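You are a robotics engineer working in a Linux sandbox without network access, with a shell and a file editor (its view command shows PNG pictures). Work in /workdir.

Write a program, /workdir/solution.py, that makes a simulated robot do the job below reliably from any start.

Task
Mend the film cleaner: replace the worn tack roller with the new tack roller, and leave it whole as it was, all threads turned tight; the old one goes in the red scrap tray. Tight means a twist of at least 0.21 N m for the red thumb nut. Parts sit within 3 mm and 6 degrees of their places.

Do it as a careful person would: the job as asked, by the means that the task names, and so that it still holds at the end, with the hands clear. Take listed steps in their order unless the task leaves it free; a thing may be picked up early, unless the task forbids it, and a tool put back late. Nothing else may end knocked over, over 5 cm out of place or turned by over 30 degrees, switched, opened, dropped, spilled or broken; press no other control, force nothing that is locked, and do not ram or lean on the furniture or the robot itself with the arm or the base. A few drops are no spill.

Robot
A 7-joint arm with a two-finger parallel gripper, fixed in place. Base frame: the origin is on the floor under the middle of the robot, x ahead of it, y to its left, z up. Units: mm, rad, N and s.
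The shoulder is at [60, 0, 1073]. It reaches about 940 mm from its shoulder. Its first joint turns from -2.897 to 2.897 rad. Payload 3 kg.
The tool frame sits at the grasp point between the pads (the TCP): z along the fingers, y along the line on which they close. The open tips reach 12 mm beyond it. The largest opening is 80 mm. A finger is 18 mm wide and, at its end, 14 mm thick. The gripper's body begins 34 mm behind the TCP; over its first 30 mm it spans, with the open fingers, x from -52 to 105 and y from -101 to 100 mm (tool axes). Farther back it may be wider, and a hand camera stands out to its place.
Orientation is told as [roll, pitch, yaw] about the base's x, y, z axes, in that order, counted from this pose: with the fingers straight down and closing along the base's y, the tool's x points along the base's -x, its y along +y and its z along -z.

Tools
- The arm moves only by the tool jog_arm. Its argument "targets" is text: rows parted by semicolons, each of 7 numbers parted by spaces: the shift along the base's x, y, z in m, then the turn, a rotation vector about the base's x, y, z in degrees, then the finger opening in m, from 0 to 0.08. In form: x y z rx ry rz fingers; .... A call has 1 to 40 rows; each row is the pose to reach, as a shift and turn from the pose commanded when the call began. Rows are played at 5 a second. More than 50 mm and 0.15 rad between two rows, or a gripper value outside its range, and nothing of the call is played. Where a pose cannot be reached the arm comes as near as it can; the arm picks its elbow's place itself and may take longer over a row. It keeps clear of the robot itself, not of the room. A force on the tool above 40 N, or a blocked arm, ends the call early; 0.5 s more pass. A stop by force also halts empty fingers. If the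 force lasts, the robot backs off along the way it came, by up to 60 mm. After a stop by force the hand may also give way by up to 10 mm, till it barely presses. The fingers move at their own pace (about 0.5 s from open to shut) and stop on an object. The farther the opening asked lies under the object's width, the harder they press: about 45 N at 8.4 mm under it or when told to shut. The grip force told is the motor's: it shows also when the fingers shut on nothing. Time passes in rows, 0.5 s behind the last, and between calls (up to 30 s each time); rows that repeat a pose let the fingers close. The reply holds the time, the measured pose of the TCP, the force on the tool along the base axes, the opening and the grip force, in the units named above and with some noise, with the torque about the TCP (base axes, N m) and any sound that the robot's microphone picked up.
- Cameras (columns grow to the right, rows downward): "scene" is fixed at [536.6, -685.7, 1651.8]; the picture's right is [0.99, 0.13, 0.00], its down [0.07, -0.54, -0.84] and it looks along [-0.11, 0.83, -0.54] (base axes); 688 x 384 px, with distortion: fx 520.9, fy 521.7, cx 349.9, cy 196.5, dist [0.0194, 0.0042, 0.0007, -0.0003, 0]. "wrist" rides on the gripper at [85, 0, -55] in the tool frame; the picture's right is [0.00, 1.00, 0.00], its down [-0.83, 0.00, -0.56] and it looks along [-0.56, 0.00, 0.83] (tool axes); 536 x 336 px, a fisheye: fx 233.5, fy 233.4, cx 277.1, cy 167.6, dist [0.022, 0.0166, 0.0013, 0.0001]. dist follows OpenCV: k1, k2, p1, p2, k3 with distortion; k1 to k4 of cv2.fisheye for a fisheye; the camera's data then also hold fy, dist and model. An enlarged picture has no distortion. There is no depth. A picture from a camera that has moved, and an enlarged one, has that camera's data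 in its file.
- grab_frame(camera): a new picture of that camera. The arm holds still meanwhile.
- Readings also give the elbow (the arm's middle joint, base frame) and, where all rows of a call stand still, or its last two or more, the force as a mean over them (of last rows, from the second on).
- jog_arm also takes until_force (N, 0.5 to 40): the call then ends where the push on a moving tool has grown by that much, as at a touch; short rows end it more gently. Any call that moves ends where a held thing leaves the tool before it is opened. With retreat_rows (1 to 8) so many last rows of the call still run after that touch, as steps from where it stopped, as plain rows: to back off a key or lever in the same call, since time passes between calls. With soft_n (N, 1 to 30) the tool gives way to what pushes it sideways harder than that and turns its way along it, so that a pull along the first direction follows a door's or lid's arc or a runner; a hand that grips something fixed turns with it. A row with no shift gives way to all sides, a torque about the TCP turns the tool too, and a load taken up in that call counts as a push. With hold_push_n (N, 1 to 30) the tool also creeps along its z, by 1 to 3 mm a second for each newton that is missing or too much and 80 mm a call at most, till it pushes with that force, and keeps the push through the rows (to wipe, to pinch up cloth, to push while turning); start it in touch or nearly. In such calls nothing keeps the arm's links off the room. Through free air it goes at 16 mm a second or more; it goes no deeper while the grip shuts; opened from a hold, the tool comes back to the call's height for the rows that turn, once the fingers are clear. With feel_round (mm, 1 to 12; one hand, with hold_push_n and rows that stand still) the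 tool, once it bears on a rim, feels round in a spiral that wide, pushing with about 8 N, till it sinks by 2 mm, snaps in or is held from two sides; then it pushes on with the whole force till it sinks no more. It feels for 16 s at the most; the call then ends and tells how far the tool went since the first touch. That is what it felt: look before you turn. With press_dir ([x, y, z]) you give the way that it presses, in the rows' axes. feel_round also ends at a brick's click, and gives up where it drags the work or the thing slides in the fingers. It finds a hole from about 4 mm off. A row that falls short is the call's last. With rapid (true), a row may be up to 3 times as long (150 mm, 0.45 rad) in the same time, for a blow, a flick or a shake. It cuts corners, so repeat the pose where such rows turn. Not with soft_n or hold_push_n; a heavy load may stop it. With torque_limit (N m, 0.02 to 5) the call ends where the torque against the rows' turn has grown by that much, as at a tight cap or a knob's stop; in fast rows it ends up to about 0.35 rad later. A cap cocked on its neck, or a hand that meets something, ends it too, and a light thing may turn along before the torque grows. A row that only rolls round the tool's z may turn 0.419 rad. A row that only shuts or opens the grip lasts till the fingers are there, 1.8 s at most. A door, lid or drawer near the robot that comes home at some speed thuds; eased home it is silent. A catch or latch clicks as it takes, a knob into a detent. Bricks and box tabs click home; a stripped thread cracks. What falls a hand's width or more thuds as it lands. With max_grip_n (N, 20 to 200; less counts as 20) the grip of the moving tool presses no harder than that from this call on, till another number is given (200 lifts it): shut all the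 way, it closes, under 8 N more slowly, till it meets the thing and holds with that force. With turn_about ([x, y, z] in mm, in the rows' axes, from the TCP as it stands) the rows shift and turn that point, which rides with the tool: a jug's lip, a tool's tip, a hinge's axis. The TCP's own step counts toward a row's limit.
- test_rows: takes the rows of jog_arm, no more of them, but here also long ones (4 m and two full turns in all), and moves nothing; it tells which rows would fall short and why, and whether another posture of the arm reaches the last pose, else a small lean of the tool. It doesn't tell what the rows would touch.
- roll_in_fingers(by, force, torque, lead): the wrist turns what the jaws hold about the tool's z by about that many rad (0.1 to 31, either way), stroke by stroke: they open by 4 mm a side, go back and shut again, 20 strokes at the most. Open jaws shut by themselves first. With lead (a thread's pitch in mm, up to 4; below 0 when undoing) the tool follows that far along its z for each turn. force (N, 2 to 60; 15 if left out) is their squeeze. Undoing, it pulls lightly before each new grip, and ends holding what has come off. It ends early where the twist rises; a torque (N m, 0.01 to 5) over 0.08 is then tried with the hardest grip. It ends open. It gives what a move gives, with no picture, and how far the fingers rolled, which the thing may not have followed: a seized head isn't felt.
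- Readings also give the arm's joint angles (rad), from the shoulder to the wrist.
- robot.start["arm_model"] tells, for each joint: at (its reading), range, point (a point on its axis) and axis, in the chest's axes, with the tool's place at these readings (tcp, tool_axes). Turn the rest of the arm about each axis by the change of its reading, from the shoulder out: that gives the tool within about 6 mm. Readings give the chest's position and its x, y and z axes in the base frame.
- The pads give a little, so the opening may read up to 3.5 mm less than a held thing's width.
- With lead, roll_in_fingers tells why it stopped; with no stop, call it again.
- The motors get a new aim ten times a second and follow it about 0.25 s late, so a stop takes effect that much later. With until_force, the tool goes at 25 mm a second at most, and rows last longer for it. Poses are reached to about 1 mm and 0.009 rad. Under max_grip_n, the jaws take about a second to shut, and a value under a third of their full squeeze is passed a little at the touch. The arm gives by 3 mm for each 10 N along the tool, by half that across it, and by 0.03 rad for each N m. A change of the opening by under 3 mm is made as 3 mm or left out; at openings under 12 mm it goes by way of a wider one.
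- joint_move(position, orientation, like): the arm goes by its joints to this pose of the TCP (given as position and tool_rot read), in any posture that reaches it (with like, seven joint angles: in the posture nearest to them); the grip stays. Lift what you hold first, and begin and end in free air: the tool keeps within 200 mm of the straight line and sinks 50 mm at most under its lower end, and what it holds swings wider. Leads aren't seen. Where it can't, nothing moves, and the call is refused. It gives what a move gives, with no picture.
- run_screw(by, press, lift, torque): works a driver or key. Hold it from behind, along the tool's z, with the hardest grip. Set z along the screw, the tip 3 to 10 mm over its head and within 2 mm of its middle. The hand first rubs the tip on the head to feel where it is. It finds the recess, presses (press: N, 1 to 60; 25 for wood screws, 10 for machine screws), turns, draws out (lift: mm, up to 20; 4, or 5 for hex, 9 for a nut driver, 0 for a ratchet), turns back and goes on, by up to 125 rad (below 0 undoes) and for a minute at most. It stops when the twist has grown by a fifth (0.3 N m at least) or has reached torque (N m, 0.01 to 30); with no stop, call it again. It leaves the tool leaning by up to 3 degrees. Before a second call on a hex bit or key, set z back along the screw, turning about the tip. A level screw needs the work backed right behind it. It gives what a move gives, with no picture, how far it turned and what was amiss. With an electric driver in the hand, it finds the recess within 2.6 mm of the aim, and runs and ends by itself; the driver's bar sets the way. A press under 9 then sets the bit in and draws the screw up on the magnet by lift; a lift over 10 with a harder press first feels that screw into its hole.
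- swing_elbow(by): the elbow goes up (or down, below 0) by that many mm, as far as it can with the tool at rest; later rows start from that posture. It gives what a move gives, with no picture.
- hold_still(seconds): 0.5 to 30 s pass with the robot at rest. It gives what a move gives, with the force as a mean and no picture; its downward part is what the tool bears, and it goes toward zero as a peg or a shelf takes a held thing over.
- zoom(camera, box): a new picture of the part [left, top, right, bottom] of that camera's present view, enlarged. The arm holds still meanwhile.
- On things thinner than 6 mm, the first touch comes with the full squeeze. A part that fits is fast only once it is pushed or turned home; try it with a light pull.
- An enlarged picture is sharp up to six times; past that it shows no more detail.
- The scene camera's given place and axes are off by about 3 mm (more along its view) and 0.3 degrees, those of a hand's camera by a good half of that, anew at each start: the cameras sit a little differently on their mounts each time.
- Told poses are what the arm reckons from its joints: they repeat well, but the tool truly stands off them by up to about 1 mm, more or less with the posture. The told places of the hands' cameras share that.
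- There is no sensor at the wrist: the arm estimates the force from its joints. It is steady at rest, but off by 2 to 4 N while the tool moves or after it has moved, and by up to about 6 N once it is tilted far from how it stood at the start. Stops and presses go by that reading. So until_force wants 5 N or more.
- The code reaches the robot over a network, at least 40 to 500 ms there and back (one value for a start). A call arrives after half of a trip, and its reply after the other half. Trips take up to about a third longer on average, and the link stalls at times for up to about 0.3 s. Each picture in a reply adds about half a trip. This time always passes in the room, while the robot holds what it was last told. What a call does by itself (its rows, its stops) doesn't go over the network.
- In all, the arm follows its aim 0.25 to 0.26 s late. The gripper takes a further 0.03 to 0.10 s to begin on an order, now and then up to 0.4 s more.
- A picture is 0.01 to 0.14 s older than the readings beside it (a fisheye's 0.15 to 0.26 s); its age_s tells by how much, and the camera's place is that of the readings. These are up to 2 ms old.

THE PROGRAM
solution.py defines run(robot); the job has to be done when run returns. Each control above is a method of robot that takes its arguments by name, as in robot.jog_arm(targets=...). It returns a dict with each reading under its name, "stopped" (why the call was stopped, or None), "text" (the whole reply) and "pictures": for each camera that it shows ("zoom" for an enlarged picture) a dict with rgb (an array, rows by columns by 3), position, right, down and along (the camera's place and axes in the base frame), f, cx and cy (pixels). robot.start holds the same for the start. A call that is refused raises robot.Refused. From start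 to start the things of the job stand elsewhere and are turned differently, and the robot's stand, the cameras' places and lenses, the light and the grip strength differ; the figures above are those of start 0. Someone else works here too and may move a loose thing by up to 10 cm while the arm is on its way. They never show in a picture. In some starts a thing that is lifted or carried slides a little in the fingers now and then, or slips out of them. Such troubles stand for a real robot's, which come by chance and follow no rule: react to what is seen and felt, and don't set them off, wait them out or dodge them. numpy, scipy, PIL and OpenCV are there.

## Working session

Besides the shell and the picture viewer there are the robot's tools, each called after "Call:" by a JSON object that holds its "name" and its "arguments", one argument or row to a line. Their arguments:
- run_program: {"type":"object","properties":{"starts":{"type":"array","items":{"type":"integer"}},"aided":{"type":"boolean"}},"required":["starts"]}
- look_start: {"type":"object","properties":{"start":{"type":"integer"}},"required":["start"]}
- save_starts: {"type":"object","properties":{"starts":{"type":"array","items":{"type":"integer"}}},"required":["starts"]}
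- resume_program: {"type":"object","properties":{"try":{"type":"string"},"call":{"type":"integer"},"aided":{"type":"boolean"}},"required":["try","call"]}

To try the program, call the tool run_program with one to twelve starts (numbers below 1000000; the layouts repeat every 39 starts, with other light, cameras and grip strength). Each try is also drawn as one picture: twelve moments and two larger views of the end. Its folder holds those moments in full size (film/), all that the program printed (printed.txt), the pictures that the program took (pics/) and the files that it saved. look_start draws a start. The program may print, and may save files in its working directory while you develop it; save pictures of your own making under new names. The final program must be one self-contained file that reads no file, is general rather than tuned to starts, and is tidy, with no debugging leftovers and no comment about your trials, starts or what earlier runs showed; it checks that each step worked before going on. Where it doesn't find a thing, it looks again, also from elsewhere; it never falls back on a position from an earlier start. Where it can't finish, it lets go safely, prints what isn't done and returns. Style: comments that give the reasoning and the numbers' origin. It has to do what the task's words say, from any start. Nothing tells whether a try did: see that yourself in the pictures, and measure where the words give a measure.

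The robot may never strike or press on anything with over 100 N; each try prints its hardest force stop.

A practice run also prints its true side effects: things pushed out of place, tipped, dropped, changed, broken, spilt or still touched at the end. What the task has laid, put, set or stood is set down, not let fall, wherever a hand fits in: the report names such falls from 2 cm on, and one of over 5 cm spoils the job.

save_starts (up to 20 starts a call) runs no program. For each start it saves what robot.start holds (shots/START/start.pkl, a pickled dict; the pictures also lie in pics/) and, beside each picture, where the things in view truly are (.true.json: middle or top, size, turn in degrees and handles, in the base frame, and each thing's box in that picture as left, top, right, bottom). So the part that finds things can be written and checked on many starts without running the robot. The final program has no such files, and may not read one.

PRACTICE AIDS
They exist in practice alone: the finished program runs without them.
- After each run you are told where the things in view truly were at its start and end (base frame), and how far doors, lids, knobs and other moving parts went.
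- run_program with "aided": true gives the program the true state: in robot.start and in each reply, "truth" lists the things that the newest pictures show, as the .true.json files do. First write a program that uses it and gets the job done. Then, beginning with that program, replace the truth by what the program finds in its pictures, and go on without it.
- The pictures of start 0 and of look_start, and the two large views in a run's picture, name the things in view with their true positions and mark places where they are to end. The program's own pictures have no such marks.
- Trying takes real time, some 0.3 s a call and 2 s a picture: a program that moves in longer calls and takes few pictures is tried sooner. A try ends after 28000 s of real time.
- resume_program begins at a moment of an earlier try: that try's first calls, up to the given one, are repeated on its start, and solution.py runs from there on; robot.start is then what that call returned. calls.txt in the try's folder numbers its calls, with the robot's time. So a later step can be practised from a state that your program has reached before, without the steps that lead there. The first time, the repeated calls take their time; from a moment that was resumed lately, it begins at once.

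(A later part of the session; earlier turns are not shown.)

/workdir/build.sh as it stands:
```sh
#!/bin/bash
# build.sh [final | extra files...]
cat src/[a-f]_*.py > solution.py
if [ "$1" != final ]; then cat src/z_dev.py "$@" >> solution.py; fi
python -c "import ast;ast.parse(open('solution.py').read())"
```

Call:
{"name": "run_program", "arguments": {
  "starts": [600,601,602,603,604,605,606,607,608,609,610,611]
}}

```text
start 600: the program ran to its end; ended at 2163 s after 1035 calls; force stops 0; side effects: none; picture: runs/051_start600/film.png
truly, at the start (base frame, mm): new tack roller middle [316.0, 687.0, 758.0], turned 91.0 degrees; white adhesive roll middle [506.0, 527.0, 837.0], turned -45.0 degrees; yellow bridge bar middle [506.0, 527.0, 862.0], turned -45.0 degrees; red thumb nut middle [426.0, 606.0, 877.0], turned -45.0 degrees; red thumb nut middle [585.0, 448.0, 877.0], turned -45.0 degrees; worn tack roller middle [506.0, 527.0, 801.0], turned -45.0 degrees; red scrap tray top [732.0, 343.0, 744.0], turned -45.0 degrees
truly, at the end (base frame, mm): new tack roller middle [505.0, 527.0, 801.0], turned 135.0 degrees; white adhesive roll middle [400.0, 379.0, 758.0], turned -45.0 degrees; yellow bridge bar middle [145.0, 612.0, 746.0], turned -45.0 degrees; red thumb nut middle [315.0, 485.0, 749.0], turned 74.0 degrees; red thumb nut middle [526.0, 314.0, 749.0], turned 90.0 degrees; worn tack roller middle [733.0, 343.0, 762.0], turned 135.0 degrees; red scrap tray top [732.0, 343.0, 744.0], turned -45.0 degrees
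Done: take off the left thumb nut.
Done: take off the right thumb nut.
Done: take off the bridge bar.
Done: take off the white adhesive roll.
Done: lay the worn tack roller in the tray.
Done: put in the new tack roller.
Trying again: the white adhesive roll cannot be gripped as it has to be.
Trying again: the white adhesive roll cannot be gripped as it has to be.
Trying again: the white adhesive roll cannot be gripped as it has to be.
Trying again: the white adhesive roll cannot be gripped as it has to be.
Trying again: the white adhesive roll cannot be gripped as it has to be.
Trying again: the white adhesive roll cannot be gripped as it has to be.
Trying again: the white adhesive roll cannot be gripped as it has to be.
Trying again: the white adhesive roll cannot be gripped as it has to be.
Stopped: the white adhesive roll could not be brought to its place. Not done: put in the white adhesive roll; put in the bridge bar; tighten the left thumb nut; tighten the right thumb nut.

start 601: the program ran to its end; ended at 1396 s after 344 calls; force stops 0; side effects: none; picture: runs/051_start601/film.png
truly, at the start (base frame, mm): new tack roller middle [29.0, 661.0, 758.0], turned 3.0 degrees; white adhesive roll middle [329.0, 562.0, 837.0], turned -45.0 degrees; yellow bridge bar middle [329.0, 562.0, 862.0], turned -45.0 degrees; red thumb nut middle [250.0, 641.0, 877.0], turned -45.0 degrees; red thumb nut middle [408.0, 483.0, 877.0], turned -45.0 degrees; worn tack roller middle [329.0, 562.0, 801.0], turned -45.0 degrees; red scrap tray top [555.0, 378.0, 744.0], turned -45.0 degrees
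truly, at the end (base frame, mm): new tack roller middle [329.0, 562.0, 801.0], turned -45.0 degrees; white adhesive roll middle [329.0, 562.0, 837.0], turned -45.0 degrees; yellow bridge bar middle [329.0, 562.0, 862.0], turned -45.0 degrees; red thumb nut middle [250.0, 641.0, 877.0], turned 72.0 degrees; red thumb nut middle [408.0, 483.0, 877.0], turned -90.0 degrees; worn tack roller middle [562.0, 384.0, 762.0], turned -46.0 degrees; red scrap tray top [555.0, 379.0, 744.0], turned -45.0 degrees; leaflet middle [537.0, 686.0, 873.0], turned -44.0 degrees
Done: take off the left thumb nut.
Done: take off the right thumb nut.
Done: take off the bridge bar.
Done: take off the white adhesive roll.
Done: lay the worn tack roller in the tray.
Done: put in the new tack roller.
Done: put in the white adhesive roll.
Done: put in the bridge bar.
Done: tighten the left thumb nut.
Done: tighten the right thumb nut.

start 602: the program ran to its end; ended at 1432 s after 344 calls; force stops 0; side effects: none; picture: runs/051_start602/film.png
truly, at the start (base frame, mm): new tack roller middle [456.0, 666.0, 758.0], turned -29.0 degrees; white adhesive roll middle [541.0, 421.0, 837.0], turned -45.0 degrees; yellow bridge bar middle [541.0, 421.0, 862.0], turned -45.0 degrees; red thumb nut middle [462.0, 500.0, 877.0], turned -45.0 degrees; red thumb nut middle [620.0, 342.0, 877.0], turned -45.0 degrees; worn tack roller middle [541.0, 421.0, 801.0], turned -45.0 degrees; red scrap tray top [767.0, 237.0, 744.0], turned -45.0 degrees
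truly, at the end (base frame, mm): new tack roller middle [541.0, 421.0, 801.0], turned -45.0 degrees; white adhesive roll middle [541.0, 421.0, 837.0], turned -45.0 degrees; yellow bridge bar middle [541.0, 421.0, 862.0], turned -45.0 degrees; red thumb nut middle [462.0, 500.0, 877.0], turned 41.0 degrees; red thumb nut middle [620.0, 342.0, 877.0], turned 66.0 degrees; worn tack roller middle [768.0, 238.0, 762.0], turned 135.0 degrees; red scrap tray top [768.0, 237.0, 744.0], turned -45.0 degrees
Done: take off the left thumb nut.
Done: take off the right thumb nut.
Done: take off the bridge bar.
Done: take off the white adhesive roll.
Done: lay the worn tack roller in the tray.
Done: put in the new tack roller.
Done: put in the white adhesive roll.
Done: put in the bridge bar.
Done: tighten the left thumb nut.
Done: tighten the right thumb nut.

start 603: the program ran to its end; ended at 1356 s after 337 calls; force stops 0; side effects: none; picture: runs/051_start603/film.png
truly, at the start (base frame, mm): new tack roller middle [265.0, 709.0, 758.0], turned -103.0 degrees; white adhesive roll middle [470.0, 491.0, 837.0], turned -45.0 degrees; yellow bridge bar middle [470.0, 491.0, 862.0], turned -45.0 degrees; red thumb nut middle [391.0, 571.0, 877.0], turned -45.0 degrees; red thumb nut middle [549.0, 412.0, 877.0], turned -45.0 degrees; worn tack roller middle [470.0, 491.0, 801.0], turned -45.0 degrees; red scrap tray top [697.0, 308.0, 744.0], turned -45.0 degrees
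truly, at the end (base frame, mm): new tack roller middle [470.0, 491.0, 801.0], turned -45.0 degrees; white adhesive roll middle [470.0, 492.0, 837.0], turned -45.0 degrees; yellow bridge bar middle [471.0, 491.0, 862.0], turned -46.0 degrees; red thumb nut middle [391.0, 571.0, 877.0], turned 85.0 degrees; red thumb nut middle [549.0, 412.0, 877.0], turned 80.0 degrees; worn tack roller middle [697.0, 308.0, 762.0], turned -52.0 degrees; red scrap tray top [697.0, 308.0, 744.0], turned -45.0 degrees; leaflet middle [664.0, 628.0, 873.0], turned -37.0 degrees
Done: take off the left thumb nut.
Done: take off the right thumb nut.
Done: take off the bridge bar.
Done: take off the white adhesive roll.
Done: lay the worn tack roller in the tray.
Done: put in the new tack roller.
Done: put in the white adhesive roll.
Done: put in the bridge bar.
Done: tighten the left thumb nut.
Done: tighten the right thumb nut.

start 604: the program ran to its end; ended at 1410 s after 343 calls; force stops 0; side effects: none; picture: runs/051_start604/film.png
truly, at the start (base frame, mm): new tack roller middle [255.0, 757.0, 758.0], turned -139.0 degrees; white adhesive roll middle [470.0, 562.0, 837.0], turned -45.0 degrees; yellow bridge bar middle [470.0, 562.0, 862.0], turned -45.0 degrees; red thumb nut middle [391.0, 641.0, 877.0], turned -45.0 degrees; red thumb nut middle [549.0, 483.0, 877.0], turned -45.0 degrees; worn tack roller middle [470.0, 562.0, 801.0], turned -45.0 degrees; red scrap tray top [697.0, 378.0, 744.0], turned -45.0 degrees
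truly, at the end (base frame, mm): new tack roller middle [470.0, 562.0, 801.0], turned 135.0 degrees; white adhesive roll middle [470.0, 562.0, 837.0], turned -45.0 degrees; yellow bridge bar middle [470.0, 562.0, 862.0], turned -45.0 degrees; red thumb nut middle [391.0, 641.0, 877.0], turned 100.0 degrees; red thumb nut middle [549.0, 483.0, 877.0], turned 73.0 degrees; worn tack roller middle [696.0, 378.0, 762.0], turned 128.0 degrees; red scrap tray top [697.0, 379.0, 744.0], turned -45.0 degrees
Done: take off the left thumb nut.
Done: take off the right thumb nut.
Done: take off the bridge bar.
Done: take off the white adhesive roll.
Done: lay the worn tack roller in the tray.
Done: put in the new tack roller.
Done: put in the white adhesive roll.
Done: put in the bridge bar.
Done: tighten the left thumb nut.
Done: tighten the right thumb nut.

start 605: the program ran to its end; ended at 708 s after 167 calls; force stops 0; side effects: fc new is still touched; picture: runs/051_start605/film.png
truly, at the start (base frame, mm): new tack roller middle [376.0, 612.0, 758.0], turned 91.0 degrees; white adhesive roll middle [576.0, 456.0, 837.0], turned -45.0 degrees; yellow bridge bar middle [576.0, 456.0, 862.0], turned -45.0 degrees; red thumb nut middle [497.0, 535.0, 877.0], turned -45.0 degrees; red thumb nut middle [655.0, 377.0, 877.0], turned -45.0 degrees; worn tack roller middle [576.0, 456.0, 801.0], turned -45.0 degrees; red scrap tray top [803.0, 272.0, 744.0], turned -45.0 degrees
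truly, at the end (base frame, mm): new tack roller middle [375.0, 613.0, 935.0], turned 91.0 degrees; white adhesive roll middle [227.0, 658.0, 758.0], turned -45.0 degrees; yellow bridge bar middle [661.0, 160.0, 746.0], turned -45.0 degrees; red thumb nut middle [385.0, 413.0, 749.0], turned 89.0 degrees; red thumb nut middle [523.0, 276.0, 749.0], turned 95.0 degrees; worn tack roller middle [803.0, 273.0, 762.0], turned -45.0 degrees; red scrap tray top [802.0, 273.0, 744.0], turned -45.0 degrees; leaflet middle [796.0, 599.0, 873.0], turned -48.0 degrees
Done: take off the left thumb nut.
Done: take off the right thumb nut.
Done: take off the bridge bar.
Trying again: something lies where the white adhesive roll was to go.
Done: take off the white adhesive roll.
Done: lay the worn tack roller in the tray.
Trying again: there is no free place for the new tack roller.
Trying again: there is no free place for the new tack roller.
Trying again: there is no free place for the new tack roller.
Trying again: there is no free place for the new tack roller.
Trying again: there is no free place for the new tack roller.
Trying again: there is no free place for the new tack roller.
Trying again: there is no free place for the new tack roller.
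Trying again: there is no free place for the new tack roller.
Stopped: the new tack roller could not be brought to its place. Not done: put in the new tack roller; put in the white adhesive roll; put in the bridge bar; tighten the left thumb nut; tighten the right thumb nut.

start 606: the program ran to its end; ended at 2175 s after 1052 calls; force stops 0; side effects: none; picture: runs/051_start606/film.png
truly, at the start (base frame, mm): new tack roller middle [355.0, 685.0, 758.0], turned -67.0 degrees; white adhesive roll middle [541.0, 491.0, 837.0], turned -45.0 degrees; yellow bridge bar middle [541.0, 491.0, 862.0], turned -45.0 degrees; red thumb nut middle [462.0, 571.0, 877.0], turned -45.0 degrees; red thumb nut middle [620.0, 412.0, 877.0], turned -45.0 degrees; worn tack roller middle [541.0, 491.0, 801.0], turned -45.0 degrees; red scrap tray top [767.0, 308.0, 744.0], turned -45.0 degrees
truly, at the end (base frame, mm): new tack roller middle [541.0, 492.0, 801.0], turned -45.0 degrees; white adhesive roll middle [392.0, 407.0, 758.0], turned -45.0 degrees; yellow bridge bar middle [657.0, 205.0, 746.0], turned -45.0 degrees; red thumb nut middle [308.0, 534.0, 749.0], turned 90.0 degrees; red thumb nut middle [498.0, 301.0, 749.0], turned 90.0 degrees; worn tack roller middle [768.0, 308.0, 762.0], turned -45.0 degrees; red scrap tray top [768.0, 308.0, 744.0], turned -45.0 degrees; leaflet middle [650.0, 702.0, 873.0], turned -45.0 degrees
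Done: take off the left thumb nut.
Done: take off the right thumb nut.
Done: take off the bridge bar.
Done: take off the white adhesive roll.
Done: lay the worn tack roller in the tray.
Done: put in the new tack roller.
Trying again: the white adhesive roll cannot be gripped as it has to be.
Trying again: the white adhesive roll cannot be gripped as it has to be.
Trying again: the white adhesive roll cannot be gripped as it has to be.
Trying again: the white adhesive roll cannot be gripped as it has to be.
Trying again: the white adhesive roll cannot be gripped as it has to be.
Trying again: the white adhesive roll cannot be gripped as it has to be.
Trying again: the white adhesive roll cannot be gripped as it has to be.
Trying again: the white adhesive roll cannot be gripped as it has to be.
Stopped: the white adhesive roll could not be brought to its place. Not done: put in the white adhesive roll; put in the bridge bar; tighten the left thumb nut; tighten the right thumb nut.

start 607: the program ran to its end; ended at 1469 s after 405 calls; force stops 0; side effects: none; picture: runs/051_start607/film.png
truly, at the start (base frame, mm): new tack roller middle [672.0, 444.0, 758.0], turned 42.0 degrees; white adhesive roll middle [580.0, 115.0, 837.0], turned -90.0 degrees; yellow bridge bar middle [580.0, 115.0, 862.0], turned -90.0 degrees; red thumb nut middle [580.0, 227.0, 877.0], turned -90.0 degrees; red thumb nut middle [580.0, 3.0, 877.0], turned -90.0 degrees; worn tack roller middle [580.0, 115.0, 801.0], turned -90.0 degrees; red scrap tray top [587.0, -83.0, 748.0], turned -179.0 degrees; red scrap tray middle [587.0, -84.0, 759.0], turned -179.0 degrees
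truly, at the end (base frame, mm): new tack roller middle [580.0, 115.0, 801.0], turned -90.0 degrees; white adhesive roll middle [580.0, 115.0, 837.0], turned -90.0 degrees; yellow bridge bar middle [580.0, 115.0, 862.0], turned -90.0 degrees; red thumb nut middle [580.0, 227.0, 877.0], turned 50.0 degrees; red thumb nut middle [580.0, 3.0, 877.0], turned 1.0 degrees; worn tack roller middle [580.0, -96.0, 765.0], turned -178.0 degrees; red scrap tray top [587.0, -83.0, 748.0], turned -179.0 degrees; red scrap tray middle [587.0, -84.0, 759.0], turned -179.0 degrees
Done: take off the left thumb nut.
Done: take off the right thumb nut.
Done: take off the bridge bar.
Done: take off the white adhesive roll.
Done: lay the worn tack roller in the tray.
Done: put in the new tack roller.
Done: put in the white adhesive roll.
Done: put in the bridge bar.
Done: tighten the left thumb nut.
Done: tighten the right thumb nut.

start 608: the program ran to its end; ended at 1487 s after 455 calls; force stops 0; side effects: none; picture: runs/051_start608/film.png
truly, at the start (base frame, mm): new tack roller middle [766.0, 81.0, 758.0], turned -96.0 degrees; white adhesive roll middle [630.0, -85.0, 837.0], turned -90.0 degrees; yellow bridge bar middle [630.0, -85.0, 862.0], turned -90.0 degrees; red thumb nut middle [630.0, 27.0, 877.0], turned -90.0 degrees; red thumb nut middle [630.0, -197.0, 877.0], turned -90.0 degrees; worn tack roller middle [630.0, -85.0, 801.0], turned -90.0 degrees; red scrap tray top [660.0, -375.0, 744.0], turned -90.0 degrees
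truly, at the end (base frame, mm): new tack roller middle [630.0, -85.0, 801.0], turned -90.0 degrees; white adhesive roll middle [630.0, -85.0, 837.0], turned -90.0 degrees; yellow bridge bar middle [630.0, -84.0, 862.0], turned -90.0 degrees; red thumb nut middle [630.0, 27.0, 877.0], turned 180.0 degrees; red thumb nut middle [630.0, -197.0, 877.0], turned 41.0 degrees; worn tack roller middle [661.0, -375.0, 762.0], turned -90.0 degrees; red scrap tray top [660.0, -375.0, 744.0], turned -90.0 degrees
Done: take off the left thumb nut.
Done: take off the right thumb nut.
Done: take off the bridge bar.
Done: take off the white adhesive roll.
Trying again: the arm does not reach the place.
Trying again: the arm does not reach the place.
Trying again: the arm does not reach the place.
Done: lay the worn tack roller in the tray.
Done: put in the new tack roller.
Done: put in the white adhesive roll.
Done: put in the bridge bar.
Done: tighten the left thumb nut.
Done: tighten the right thumb nut.

start 609: the program ran to its end; ended at 1465 s after 396 calls; force stops 0; side effects: none; picture: runs/051_start609/film.png
truly, at the start (base frame, mm): new tack roller middle [251.0, 768.0, 758.0], turned 54.0 degrees; white adhesive roll middle [506.0, 598.0, 837.0], turned -45.0 degrees; yellow bridge bar middle [506.0, 598.0, 862.0], turned -45.0 degrees; red thumb nut middle [426.0, 677.0, 877.0], turned -45.0 degrees; red thumb nut middle [585.0, 518.0, 877.0], turned -45.0 degrees; worn tack roller middle [506.0, 598.0, 801.0], turned -45.0 degrees; red scrap tray top [732.0, 414.0, 744.0], turned -45.0 degrees
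truly, at the end (base frame, mm): new tack roller middle [505.0, 597.0, 801.0], turned -45.0 degrees; white adhesive roll middle [506.0, 598.0, 837.0], turned -45.0 degrees; yellow bridge bar middle [505.0, 598.0, 862.0], turned -45.0 degrees; red thumb nut middle [426.0, 677.0, 877.0], turned 55.0 degrees; red thumb nut middle [585.0, 518.0, 877.0], turned 114.0 degrees; worn tack roller middle [733.0, 413.0, 762.0], turned -45.0 degrees; red scrap tray top [732.0, 414.0, 744.0], turned -45.0 degrees; leaflet middle [625.0, 807.0, 873.0], turned -49.0 degrees
Done: take off the left thumb nut.
Done: take off the right thumb nut.
Done: take off the bridge bar.
Done: take off the white adhesive roll.
Done: lay the worn tack roller in the tray.
Trying again: the new tack roller is not in the fingers.
Done: put in the new tack roller.
Done: put in the white adhesive roll.
Trying again: the bridge bar is not in the fingers.
Done: put in the bridge bar.
Done: tighten the left thumb nut.
Trying again: the jaws did not close on the right thumb nut.
Done: tighten the right thumb nut.

start 610: the program ran to its end; ended at 1333 s after 334 calls; force stops 0; side effects: none; picture: runs/051_start610/film.png
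truly, at the start (base frame, mm): new tack roller middle [216.0, 621.0, 758.0], turned -139.0 degrees; white adhesive roll middle [470.0, 491.0, 837.0], turned -45.0 degrees; yellow bridge bar middle [470.0, 491.0, 862.0], turned -45.0 degrees; red thumb nut middle [391.0, 571.0, 877.0], turned -45.0 degrees; red thumb nut middle [549.0, 412.0, 877.0], turned -45.0 degrees; worn tack roller middle [470.0, 491.0, 801.0], turned -45.0 degrees; red scrap tray top [697.0, 308.0, 744.0], turned -45.0 degrees
truly, at the end (base frame, mm): new tack roller middle [471.0, 491.0, 801.0], turned -45.0 degrees; white adhesive roll middle [470.0, 491.0, 837.0], turned -45.0 degrees; yellow bridge bar middle [471.0, 492.0, 862.0], turned -45.0 degrees; red thumb nut middle [391.0, 571.0, 877.0], turned 66.0 degrees; red thumb nut middle [549.0, 412.0, 877.0], turned 72.0 degrees; worn tack roller middle [689.0, 300.0, 762.0], turned -45.0 degrees; red scrap tray top [697.0, 308.0, 744.0], turned -45.0 degrees
Done: take off the left thumb nut.
Done: take off the right thumb nut.
Done: take off the bridge bar.
Done: take off the white adhesive roll.
Done: lay the worn tack roller in the tray.
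Done: put in the new tack roller.
Done: put in the white adhesive roll.
Done: put in the bridge bar.
Done: tighten the left thumb nut.
Done: tighten the right thumb nut.

start 611: the program ran to its end; ended at 1337 s after 329 calls; force stops 0; side effects: none; picture: runs/051_start611/film.png
truly, at the start (base frame, mm): new tack roller middle [484.0, 622.0, 758.0], turned 16.0 degrees; white adhesive roll middle [541.0, 279.0, 837.0], turned -45.0 degrees; yellow bridge bar middle [541.0, 279.0, 862.0], turned -45.0 degrees; red thumb nut middle [462.0, 358.0, 877.0], turned -45.0 degrees; red thumb nut middle [620.0, 200.0, 877.0], turned -45.0 degrees; worn tack roller middle [541.0, 279.0, 801.0], turned -45.0 degrees; red scrap tray top [767.0, 95.0, 744.0], turned -45.0 degrees
truly, at the end (base frame, mm): new tack roller middle [541.0, 280.0, 801.0], turned 135.0 degrees; white adhesive roll middle [540.0, 279.0, 837.0], turned -45.0 degrees; yellow bridge bar middle [541.0, 279.0, 862.0], turned -45.0 degrees; red thumb nut middle [462.0, 358.0, 877.0], turned 26.0 degrees; red thumb nut middle [620.0, 200.0, 877.0], turned -67.0 degrees; worn tack roller middle [768.0, 95.0, 762.0], turned -45.0 degrees; red scrap tray top [767.0, 96.0, 744.0], turned -45.0 degrees
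Done: take off the left thumb nut.
Done: take off the right thumb nut.
Done: take off the bridge bar.
Done: take off the white adhesive roll.
Done: lay the worn tack roller in the tray.
Done: put in the new tack roller.
Done: put in the white adhesive roll.
Done: put in the bridge bar.
Done: tighten the left thumb nut.
Trying again: the jaws did not close on the right thumb nut.
Done: tighten the right thumb nut.
```

```bash
cd /workdir; ./build.sh; sed -n 128,170p runs/051_start605/calls.txt | cut -c1-150; ls runs/051_start600/pics | wc -l
```

```text
128 623.9 s jog_arm
129 624.9 s jog_arm
130 625.9 s jog_arm
131 626.9 s jog_arm
132 631.0 s jog_arm
133 632.6 s jog_arm
134 641.2 s jog_arm
135 644.6 s jog_arm
136 645.8 s hold_still
137 645.9 s grab_frame
138 650.6 s jog_arm
139 651.8 s hold_still
140 651.9 s grab_frame
141 653.1 s hold_still
142 653.2 s grab_frame
143 657.1 s jog_arm
144 658.3 s hold_still
145 658.4 s grab_frame
146 660.1 s jog_arm
147 663.8 s jog_arm
148 665.3 s jog_arm
149 667.7 s jog_arm
150 670.2 s jog_arm
151 671.3 s hold_still
152 671.4 s grab_frame
153 681.1 s jog_arm
154 683.0 s jog_arm
155 684.1 s hold_still
156 684.2 s grab_frame
157 687.8 s jog_arm
158 688.9 s hold_still
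159 689.0 s grab_frame
160 689.9 s jog_arm
161 693.8 s jog_arm
162 695.4 s jog_arm
163 697.2 s jog_arm
164 704.8 s jog_arm
165 705.9 s jog_arm
166 707.0 s jog_arm
167 708.1 s jog_arm
408
```

View /workdir/runs/051_start605/film.png

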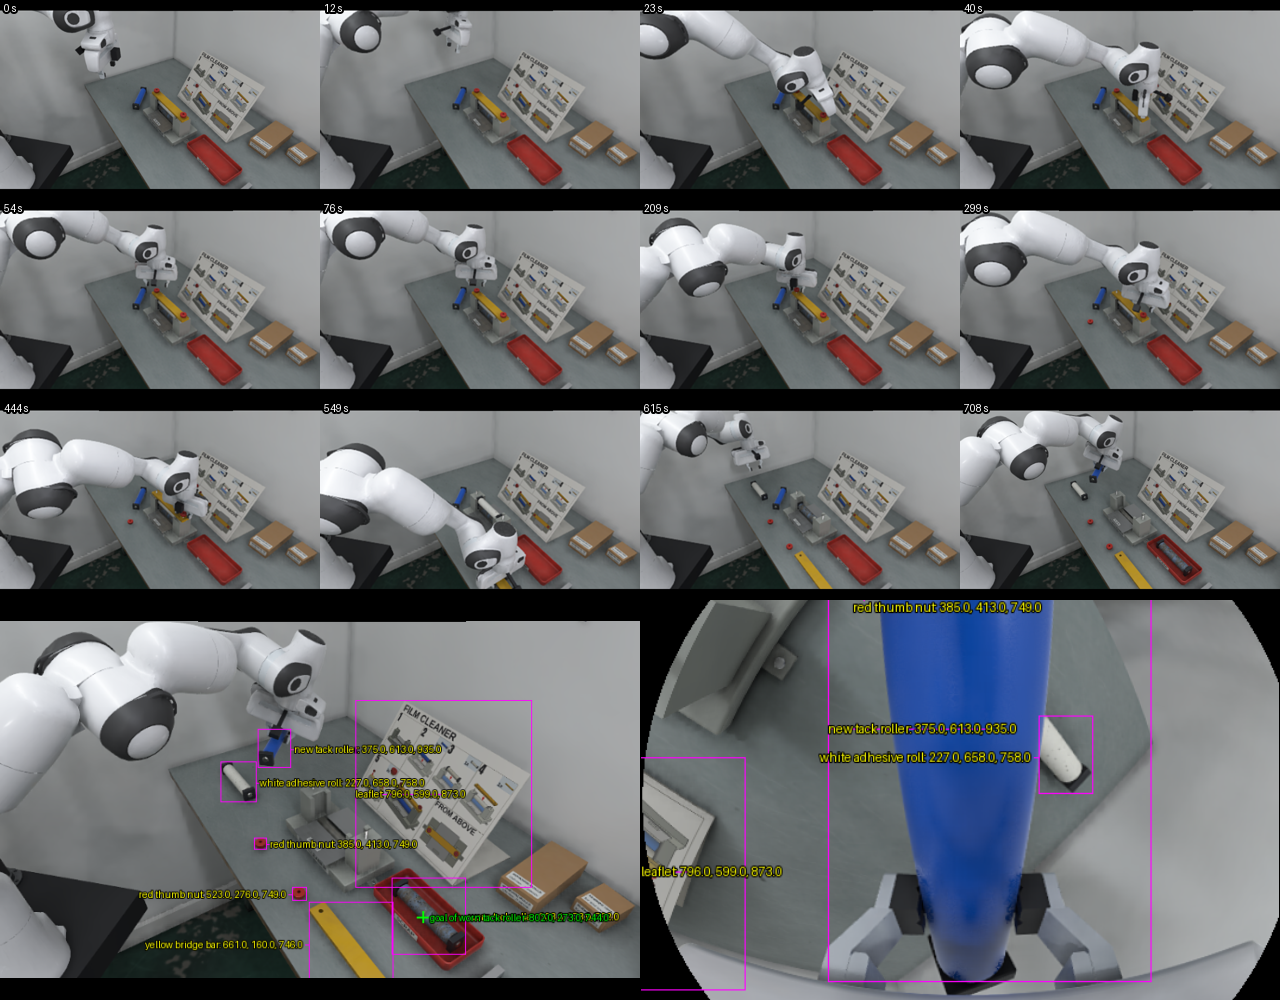

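Call:
{"name": "run_program", "arguments": {
  "starts": [600,605,606,608,609,611]
}}

```text
start 600: the program ran to its end; ended at 1393 s after 337 calls; force stops 0; side effects: none; picture: runs/052_start600/film.png
truly, at the start (base frame, mm): new tack roller middle [316.0, 687.0, 758.0], turned 91.0 degrees; white adhesive roll middle [506.0, 527.0, 837.0], turned -45.0 degrees; yellow bridge bar middle [506.0, 527.0, 862.0], turned -45.0 degrees; red thumb nut middle [426.0, 606.0, 877.0], turned -45.0 degrees; red thumb nut middle [585.0, 448.0, 877.0], turned -45.0 degrees; worn tack roller middle [506.0, 527.0, 801.0], turned -45.0 degrees; red scrap tray top [732.0, 343.0, 744.0], turned -45.0 degrees
truly, at the end (base frame, mm): new tack roller middle [506.0, 526.0, 801.0], turned 135.0 degrees; white adhesive roll middle [505.0, 527.0, 837.0], turned -45.0 degrees; yellow bridge bar middle [506.0, 527.0, 862.0], turned -45.0 degrees; red thumb nut middle [426.0, 606.0, 877.0], turned 67.0 degrees; red thumb nut middle [585.0, 448.0, 877.0], turned 78.0 degrees; worn tack roller middle [726.0, 336.0, 762.0], turned -45.0 degrees; red scrap tray top [732.0, 343.0, 744.0], turned -45.0 degrees
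Done: take off the left thumb nut.
Done: take off the right thumb nut.
Done: take off the bridge bar.
Done: take off the white adhesive roll.
Done: lay the worn tack roller in the tray.
Done: put in the new tack roller.
Done: put in the white adhesive roll.
Done: put in the bridge bar.
Done: tighten the left thumb nut.
Done: tighten the right thumb nut.

start 605: the program ran to its end; ended at 1423 s after 380 calls; force stops 0; side effects: none; picture: runs/052_start605/film.png
truly, at the start (base frame, mm): new tack roller middle [376.0, 612.0, 758.0], turned 91.0 degrees; white adhesive roll middle [576.0, 456.0, 837.0], turned -45.0 degrees; yellow bridge bar middle [576.0, 456.0, 862.0], turned -45.0 degrees; red thumb nut middle [497.0, 535.0, 877.0], turned -45.0 degrees; red thumb nut middle [655.0, 377.0, 877.0], turned -45.0 degrees; worn tack roller middle [576.0, 456.0, 801.0], turned -45.0 degrees; red scrap tray top [803.0, 272.0, 744.0], turned -45.0 degrees
truly, at the end (base frame, mm): new tack roller middle [576.0, 456.0, 801.0], turned 135.0 degrees; white adhesive roll middle [576.0, 456.0, 837.0], turned -45.0 degrees; yellow bridge bar middle [576.0, 457.0, 862.0], turned -45.0 degrees; red thumb nut middle [497.0, 535.0, 877.0], turned 118.0 degrees; red thumb nut middle [655.0, 377.0, 877.0], turned 77.0 degrees; worn tack roller middle [804.0, 272.0, 762.0], turned -52.0 degrees; red scrap tray top [803.0, 273.0, 744.0], turned -45.0 degrees; leaflet middle [796.0, 599.0, 873.0], turned -48.0 degrees
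Done: take off the left thumb nut.
Done: take off the right thumb nut.
Done: take off the bridge bar.
Done: take off the white adhesive roll.
Done: lay the worn tack roller in the tray.
Done: put in the new tack roller.
Done: put in the white adhesive roll.
Done: put in the bridge bar.
Trying again: the left thumb nut is not in the fingers.
Done: tighten the left thumb nut.
Done: tighten the right thumb nut.

start 606: the program ran to its end; ended at 1382 s after 350 calls; force stops 0; side effects: none; picture: runs/052_start606/film.png
truly, at the start (base frame, mm): new tack roller middle [355.0, 685.0, 758.0], turned -67.0 degrees; white adhesive roll middle [541.0, 491.0, 837.0], turned -45.0 degrees; yellow bridge bar middle [541.0, 491.0, 862.0], turned -45.0 degrees; red thumb nut middle [462.0, 571.0, 877.0], turned -45.0 degrees; red thumb nut middle [620.0, 412.0, 877.0], turned -45.0 degrees; worn tack roller middle [541.0, 491.0, 801.0], turned -45.0 degrees; red scrap tray top [767.0, 308.0, 744.0], turned -45.0 degrees
truly, at the end (base frame, mm): new tack roller middle [540.0, 491.0, 801.0], turned -45.0 degrees; white adhesive roll middle [541.0, 492.0, 837.0], turned -45.0 degrees; yellow bridge bar middle [540.0, 492.0, 862.0], turned -45.0 degrees; red thumb nut middle [462.0, 571.0, 877.0], turned 72.0 degrees; red thumb nut middle [620.0, 412.0, 877.0], turned 88.0 degrees; worn tack roller middle [761.0, 302.0, 762.0], turned -45.0 degrees; red scrap tray top [768.0, 308.0, 744.0], turned -45.0 degrees; leaflet middle [650.0, 702.0, 873.0], turned -45.0 degrees
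Done: take off the left thumb nut.
Trying again: the right thumb nut is not in the fingers.
Done: take off the right thumb nut.
Done: take off the bridge bar.
Done: take off the white adhesive roll.
Done: lay the worn tack roller in the tray.
Done: put in the new tack roller.
Done: put in the white adhesive roll.
Done: put in the bridge bar.
Done: tighten the left thumb nut.
Done: tighten the right thumb nut.

start 608: the program ran to its end; ended at 1584 s after 598 calls; force stops 0; side effects: fc nut on the floor; picture: runs/052_start608/film.png
truly, at the start (base frame, mm): new tack roller middle [766.0, 81.0, 758.0], turned -96.0 degrees; white adhesive roll middle [630.0, -85.0, 837.0], turned -90.0 degrees; yellow bridge bar middle [630.0, -85.0, 862.0], turned -90.0 degrees; red thumb nut middle [630.0, 27.0, 877.0], turned -90.0 degrees; red thumb nut middle [630.0, -197.0, 877.0], turned -90.0 degrees; worn tack roller middle [630.0, -85.0, 801.0], turned -90.0 degrees; red scrap tray top [660.0, -375.0, 744.0], turned -90.0 degrees
truly, at the end (base frame, mm): new tack roller middle [630.0, -85.0, 801.0], turned -90.0 degrees; white adhesive roll middle [630.0, -84.0, 837.0], turned -90.0 degrees; yellow bridge bar middle [630.0, -84.0, 862.0], turned -90.0 degrees; red thumb nut middle [465.0, -100.0, 749.0], turned -115.0 degrees; worn tack roller middle [661.0, -374.0, 762.0], turned -90.0 degrees; red scrap tray top [660.0, -375.0, 744.0], turned -90.0 degrees
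Done: take off the left thumb nut.
Done: take off the right thumb nut.
Trying again: the bridge bar is not in the fingers.
Done: take off the bridge bar.
Done: take off the white adhesive roll.
Trying again: the arm does not reach the place.
Done: lay the worn tack roller in the tray.
Done: put in the new tack roller.
Done: put in the white adhesive roll.
Done: put in the bridge bar.
Trying again: the left thumb nut is not in the fingers.
Trying again: the left thumb nut is nowhere to be seen.
Trying again: the left thumb nut is nowhere to be seen.
Trying again: the left thumb nut is nowhere to be seen.
Trying again: the left thumb nut is nowhere to be seen.
Trying again: the left thumb nut is nowhere to be seen.
Trying again: the left thumb nut is nowhere to be seen.
Trying again: the left thumb nut is nowhere to be seen.
Stopped: the left thumb nut could not be brought to its place. Not done: tighten the left thumb nut; tighten the right thumb nut.

start 609: the program ran to its end; ended at 1372 s after 356 calls; force stops 0; side effects: none; picture: runs/052_start609/film.png
truly, at the start (base frame, mm): new tack roller middle [251.0, 768.0, 758.0], turned 54.0 degrees; white adhesive roll middle [506.0, 598.0, 837.0], turned -45.0 degrees; yellow bridge bar middle [506.0, 598.0, 862.0], turned -45.0 degrees; red thumb nut middle [426.0, 677.0, 877.0], turned -45.0 degrees; red thumb nut middle [585.0, 518.0, 877.0], turned -45.0 degrees; worn tack roller middle [506.0, 598.0, 801.0], turned -45.0 degrees; red scrap tray top [732.0, 414.0, 744.0], turned -45.0 degrees
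truly, at the end (base frame, mm): new tack roller middle [506.0, 597.0, 801.0], turned 135.0 degrees; white adhesive roll middle [505.0, 598.0, 837.0], turned -45.0 degrees; yellow bridge bar middle [506.0, 598.0, 862.0], turned -45.0 degrees; red thumb nut middle [426.0, 677.0, 877.0], turned 55.0 degrees; red thumb nut middle [585.0, 518.0, 877.0], turned 83.0 degrees; worn tack roller middle [732.0, 414.0, 762.0], turned -45.0 degrees; red scrap tray top [732.0, 414.0, 744.0], turned -45.0 degrees; leaflet middle [625.0, 807.0, 873.0], turned -49.0 degrees
Done: take off the left thumb nut.
Done: take off the right thumb nut.
Done: take off the bridge bar.
Done: take off the white adhesive roll.
Done: lay the worn tack roller in the tray.
Trying again: the new tack roller is not in the fingers.
Done: put in the new tack roller.
Done: put in the white adhesive roll.
Done: put in the bridge bar.
Done: tighten the left thumb nut.
Done: tighten the right thumb nut.

start 611: the program ran to its end; ended at 1346 s after 343 calls; force stops 0; side effects: none; picture: runs/052_start611/film.png
truly, at the start (base frame, mm): new tack roller middle [484.0, 622.0, 758.0], turned 16.0 degrees; white adhesive roll middle [541.0, 279.0, 837.0], turned -45.0 degrees; yellow bridge bar middle [541.0, 279.0, 862.0], turned -45.0 degrees; red thumb nut middle [462.0, 358.0, 877.0], turned -45.0 degrees; red thumb nut middle [620.0, 200.0, 877.0], turned -45.0 degrees; worn tack roller middle [541.0, 279.0, 801.0], turned -45.0 degrees; red scrap tray top [767.0, 95.0, 744.0], turned -45.0 degrees
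truly, at the end (base frame, mm): new tack roller middle [541.0, 279.0, 801.0], turned 135.0 degrees; white adhesive roll middle [541.0, 279.0, 837.0], turned -45.0 degrees; yellow bridge bar middle [541.0, 280.0, 862.0], turned -45.0 degrees; red thumb nut middle [462.0, 358.0, 877.0], turned 30.0 degrees; red thumb nut middle [620.0, 200.0, 877.0], turned -95.0 degrees; worn tack roller middle [768.0, 96.0, 762.0], turned 128.0 degrees; red scrap tray top [768.0, 95.0, 744.0], turned -45.0 degrees
Done: take off the left thumb nut.
Done: take off the right thumb nut.
Done: take off the bridge bar.
Done: take off the white adhesive roll.
Done: lay the worn tack roller in the tray.
Done: put in the new tack roller.
Done: put in the white adhesive roll.
Done: put in the bridge bar.
Done: tighten the left thumb nut.
Done: tighten the right thumb nut.
```

```bash
cd /workdir; ls runs/051_start605 runs/051_start605/pics | head -40; cat runs/051_start605/pics/$(ls runs/051_start605/pics | grep wrist.json | sed -n 3p) | head -c 700; echo; sed -n 100,128p runs/051_start605/calls.txt | tr '\n' ';'
```

```text
runs/051_start605:
calls.txt
film
film.png
pics
printed.txt
solution.py

runs/051_start605/pics:
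000_scene.json
000_scene.png
000_wrist.json
000_wrist.png
002_scene.json
002_scene.png
004_wrist.json
004_wrist.png
008_wrist.json
008_wrist.png
011_wrist.json
011_wrist.png
016_wrist.json
016_wrist.png
020_wrist.json
020_wrist.png
024_wrist.json
024_wrist.png
028_wrist.json
028_wrist.png
032_wrist.json
032_wrist.png
036_wrist.json
036_wrist.png
039_wrist.json
039_wrist.png
043_wrist.json
043_wrist.png
047_wrist.json
047_wrist.png
066_wrist.json
{"position": [503.9, 381.2, 1140.9], "right": [-0.7093, 0.7049, -0.0003], "down": [0.6653, 0.6695, 0.3305], "along": [0.2332, 0.2342, -0.9439], "f": 233.5, "cx": 277.1, "cy": 167.6, "fy": 233.4, "dist": [0.022, 0.0166, 0.0013, 0.0001], "model": "fisheye", "age_s": 0.258}
100 555.8 s grab_frame;101 560.6 s jog_arm;102 561.9 s jog_arm;103 565.7 s jog_arm;104 567.3 s jog_arm;105 575.1 s jog_arm;106 576.2 s hold_still;107 576.4 s grab_frame;108 583.3 s jog_arm;109 584.4 s hold_still;110 584.5 s grab_frame;111 585.6 s jog_arm;112 587.1 s jog_arm;113 589.2 s jog_arm;114 596.8 s jog_arm;115 600.3 s jog_arm;116 601.4 s hold_still;117 601.5 s grab_frame;118 602.7 s jog_arm;119 605.3 s jog_arm;120 607.7 s jog_arm;121 609.1 s jog_arm;122 611.5 s jog_arm;123 614.0 s jog_arm;124 615.1 s hold_still;125 615.2 s grab_frame;126 621.2 s jog_arm;127 622.8 s jog_arm;128 623.9 s jog_arm;
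```

```bash
cd /workdir; awk '/===== worn/,/===== new/' runs/052_start608/log.txt | cut -c1-230; tac runs/052_start608/log.txt | sed '/===== left/q' | tac | head -18 | cut -c1-200; sed -n 1,3p runs/052_start608/log.txt | cut -c1-150
```

```text
  615.0 #151 ===== worn tack roller
  615.0 #151 lift_out worn tack roller
  615.0 #152  > swing_elbow {'by': 100}  ['out of reach, approached as far as the arm can: row 1'] [0.4, -1.1, -0.4] 43.0  z 915.0 j3,7 [2.402, -0.789] t: 616.4 616.4
  616.4 #152  route 3 175 (3.0 -0.0 178.0|r0.0 p-13.0 y-0.0)
  620.3 #154  > swing_elbow {'by': 100}  ['out of reach, approached as far as the arm can: row 1'] [-1.1, -0.5, -0.6] 47.2  z 917.8 j3,7 [2.435, -1.667] t: 621.3 621.3
  622.9 #155  settle (2.9 0.0 92.8|r0.0 p-13.1 y-0.1) want (3.0 -0.0 93.0|r0.0 p-13.0 y-0.0) j3 2.375
  628.2 #157  close_on worn tack roller 33.6 44.3 (3.0 0.1 61.0|r-0.2 p-13.0 y-0.1)
  641.2 #161  inspect (-0.1 0.3 168.2|r0.1 p-0.7 y-0.2) (0.98, 0.98) n 1 hold [2.5 0.  0. ] tool (2.5 0.3 168.2|r-0.1 p-13.1 y-0.1) 
  641.2 #161 scrap worn tack roller
  641.2 #162  > swing_elbow {'by': 100}  ['out of reach, approached as far as the arm can: row 1'] [-0.5, -2.3, -3.4] 33.6  z 908.0 j3,7 [2.402, -1.7] t: 642.6 642.6
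  642.6 #162  route 3 186 (291.1 -121.6 175.0|r0.0 p-20.0 y0.2)
  647.1 #164  > swing_elbow {'by': 100}  ['out of reach, approached as far as the arm can: row 1'] [0.2, -2.0, -2.6] 33.6  z 914.5 j3,7 [2.15, -2.347] t: 648.1 648.1
  649.1 #166  inspect (287.7 -122.1 174.6|r0.4 p-7.5 y0.4) (0.94, 0.95) n 1 hold [ 2.6 -0.  -0. ] tool (290.2 -122.1 174.9|r0.2 p-19.9 y0.4) 
  650.4 #168  spot scrap tray True (290.1 30.0 14.3|r-0.7 p0.1 y-0.0) (0.87, 0.87) n 1 
  650.4 #168  plan_scrapping (290.1 21.1 21.4|r0.7 p-0.1 y180.0) (287.6 21.1 21.4|r0.5 p-12.4 y179.9)
  650.4 #169  > swing_elbow {'by': 100}  ['out of reach, approached as far as the arm can: row 1'] [-0.6, -0.8, -2.3] 33.6  z 914.8 j3,7 [2.199, -2.285] t: 652.1 652.1
  652.1 #169  route 3 80 (287.6 21.1 63.4|r0.5 p-12.4 y179.9)
  652.1 #170  > jog_arm {}  ['out of reach, approached as far as the arm can: row 34 (row 34: joint 1 at its end (1 is at the shoulder); short by 4.0 mm and 0.087 rad)'] [-0.5, -0.9, -2.7] 33.2  z 832.2 j3,7 [1.546, -0.061]  659.7
  659.7 #171  > jog_arm {}  ['out of reach, approached as far as the arm can: row 4 (row 4: joint 1 at its end (1 is at the shoulder); short by 13.0 mm and 0.017 rad)'] [-0.7, -2.0, -2.4] 33.2  z 827.6 j3,7 [1.555, -0.023]  661.0
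  661.0 #171  !! scrap the arm does not reach the place
  661.0 #171 get_clear
  661.0 #172  > jog_arm {'until_force': 30}  ['out of reach, approached as far as the arm can: row 21 (row 21: joint 1 at its end (1 is at the shoulder); short by 5.0 mm and 0.0 rad)'] [-1.2, -1.9, -3.5] 33.2  z 925.4 j3,7 [1.613,
  665.8 #172 scrap worn tack roller
  665.8 #173  > swing_elbow {'by': 100}  ['out of reach, approached as far as the arm can: row 1'] [-1.3, -2.0, -3.4] 33.2  z 925.3 j3,7 [1.613, -0.014] t: 666.8 666.8
  666.8 #173  route 3 175 (290.3 -120.0 175.0|r0.0 p-20.0 y0.1)
  675.3 #175  > swing_elbow {'by': 100}  [] [-0.7, -2.0, -2.0] 33.2  z 914.8 j3,7 [1.74, -2.899] t: 676.5 676.5
  677.6 #177  inspect (287.7 -120.8 174.7|r0.3 p-7.8 y0.2) (0.87, 0.91) n 1 hold [2.6 0.  0. ] tool (290.2 -120.8 175.0|r0.1 p-20.1 y0.2) 
  678.8 #179  spot scrap tray True (290.1 30.4 15.0|r-1.4 p-0.2 y-0.2) (0.85, 0.85) n 1 
  678.8 #179  plan_scrapping (290.1 30.6 22.0|r-1.4 p-0.2 y-0.2) (292.7 30.6 22.0|r-1.7 p-12.4 y0.2)
  678.8 #180  > swing_elbow {'by': 100}  [] [0.3, -2.0, -2.1] 33.2  z 914.9 j3,7 [1.958, -2.628] t: 681.0 681.0
  681.0 #180  route 3 76 (292.7 30.6 64.0|r-1.7 p-12.4 y0.2)
  684.3 #182  > swing_elbow {'by': 100}  ['out of reach, approached as far as the arm can: row 1'] [0.5, -1.0, -2.4] 33.2  z 804.1 j3,7 [2.065, -2.574] t: 685.2 685.2
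  686.2 #184  set_down (290.1 30.6 22.0|r-1.4 p-0.2 y-0.2)
  687.9 #186   > jog_arm {'until_force': 7} stopped in row 15: FORCE [] [-0.6, -0.6, -2.8] 33.6  z 762.3 j3,7 [2.047, -2.573]  691.5
  695.6 #189   > swing_elbow {'by': 100}  ['out of reach, approached as far as the arm can: row 1'] [-1.0, -1.8, 0.3] 43.4  z 807.0 j3,7 [2.039, -2.562] t: 696.6 696.6
  696.6 #189   route 3 75 (290.1 30.4 175.0|r0.0 p-20.0 y-0.3)
  698.9 #191   > swing_elbow {'by': 100}  ['out of reach, approached as far as the arm can: row 1'] [-1.7, -2.2, -0.1] 43.4  z 915.5 j3,7 [2.175, -2.353] t: 700.2 700.2
  701.3 #193   spot scrap tray True (290.5 30.5 14.3|r0.2 p-0.0 y0.1) (0.98, 0.98) n 1 
  701.3 #193  in_tray worn tack roller True (290.1 31.2 22.1|r0.2 p-0.0 y-0.6) (1.0, 1.0) 
  701.3 #193 ===== new tack roller
  995.7 #364 ===== left thumb nut
  995.7 #364 pick left thumb nut (-84.9 -630.1 -733.9|r0.0 p0.0 y90.0)
  995.7 #364  plan_pick (-225.1 -105.3 14.5|r0.0 p0.0 y-1.0) 51.2
  995.7 #365  > swing_elbow {'by': 100}  ['out of reach, approached as far as the arm can: row 1'] [-0.3, -1.8, 0.2] 49.7  z 905.7 j3,7 [2.461, -0.367] t: 997.0 997.0
  997.0 #365  route 3 174 (-225.1 -105.3 175.0|r0.0 p-20.0 y-1.0)
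 1002.5 #367  > swing_elbow {'by': 100}  ['out of reach, approached as far as the arm can: row 1'] [0.9, -2.8, 1.1] 49.7  z 914.7 j3,7 [2.4, -0.96] t: 1003.3 1003.3
 1004.4 #369  spot left thumb nut True (-224.4 -105.0 8.5|r0.0 p0.0 y2.0) (1.0, 1.0) n 4 
 1004.4 #369  plan_pick (-224.4 -105.0 14.5|r0.0 p0.0 y-28.0) 51.2
 1004.4 #370  > swing_elbow {'by': 100}  ['out of reach, approached as far as the arm can: row 1'] [0.9, -2.8, 1.0] 49.7  z 914.7 j3,7 [2.4, -0.96] t: 1005.7 1005.7
 1005.7 #370  route 3 60 (-224.4 -105.0 59.5|r0.0 p0.0 y-28.0)
 1008.8 #372  > swing_elbow {'by': 100}  ['out of reach, approached as far as the arm can: row 1'] [-0.2, -1.7, 1.9] 49.7  z 799.7 j3,7 [2.677, -1.143] t: 1009.8 1009.8
 1012.8 #376  settle (-224.4 -105.4 43.9|r-0.2 p-0.1 y-30.5) want (-224.9 -105.6 44.1|r0.0 p0.0 y-30.3) j3 2.642
 1017.9 #378  close_on left thumb nut 28.3 44.3 (-225.1 -105.7 13.8|r-0.2 p-0.1 y-30.5)
 1019.7 #379 screw_on left thumb nut
 1019.7 #380  > swing_elbow {'by': 100}  ['out of reach, approached as far as the arm can: row 1'] [-0.5, -1.5, 0.7] 28.3  z 768.8 j3,7 [2.737, -1.173] t: 1020.8 1020.8
 1020.8 #380  route 3 180 (-112.1 0.1 161.3|r-0.2 p-0.1 y-42.3)
 1020.8 #381  > jog_arm {} stopped in row 15: the held thing left the tool ['heard: thud'] [-0.7, -0.4, 0.7] 0.0  z 920.5 j3,7 [2.262, -1.049]  1024.3
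 1024.3 #381  !! screw_on the left thumb nut is not in the fingers
   61.4 #37 measure_machine [630.18 -84.64 739.85] -89.97485350936414 (0.94, 0.97) [-3.48 -1.14  3.72] 
   61.4 #37 spot scrap tray True (290.5 28.4 15.6|r0.3 p0.7 y0.3) (0.98, 0.98) n 8 
   61.4 #37 spot new tack roller True (-165.4 135.5 18.0|r0.0 p0.0 y173.7) (0.89, 0.94) n 1 
```

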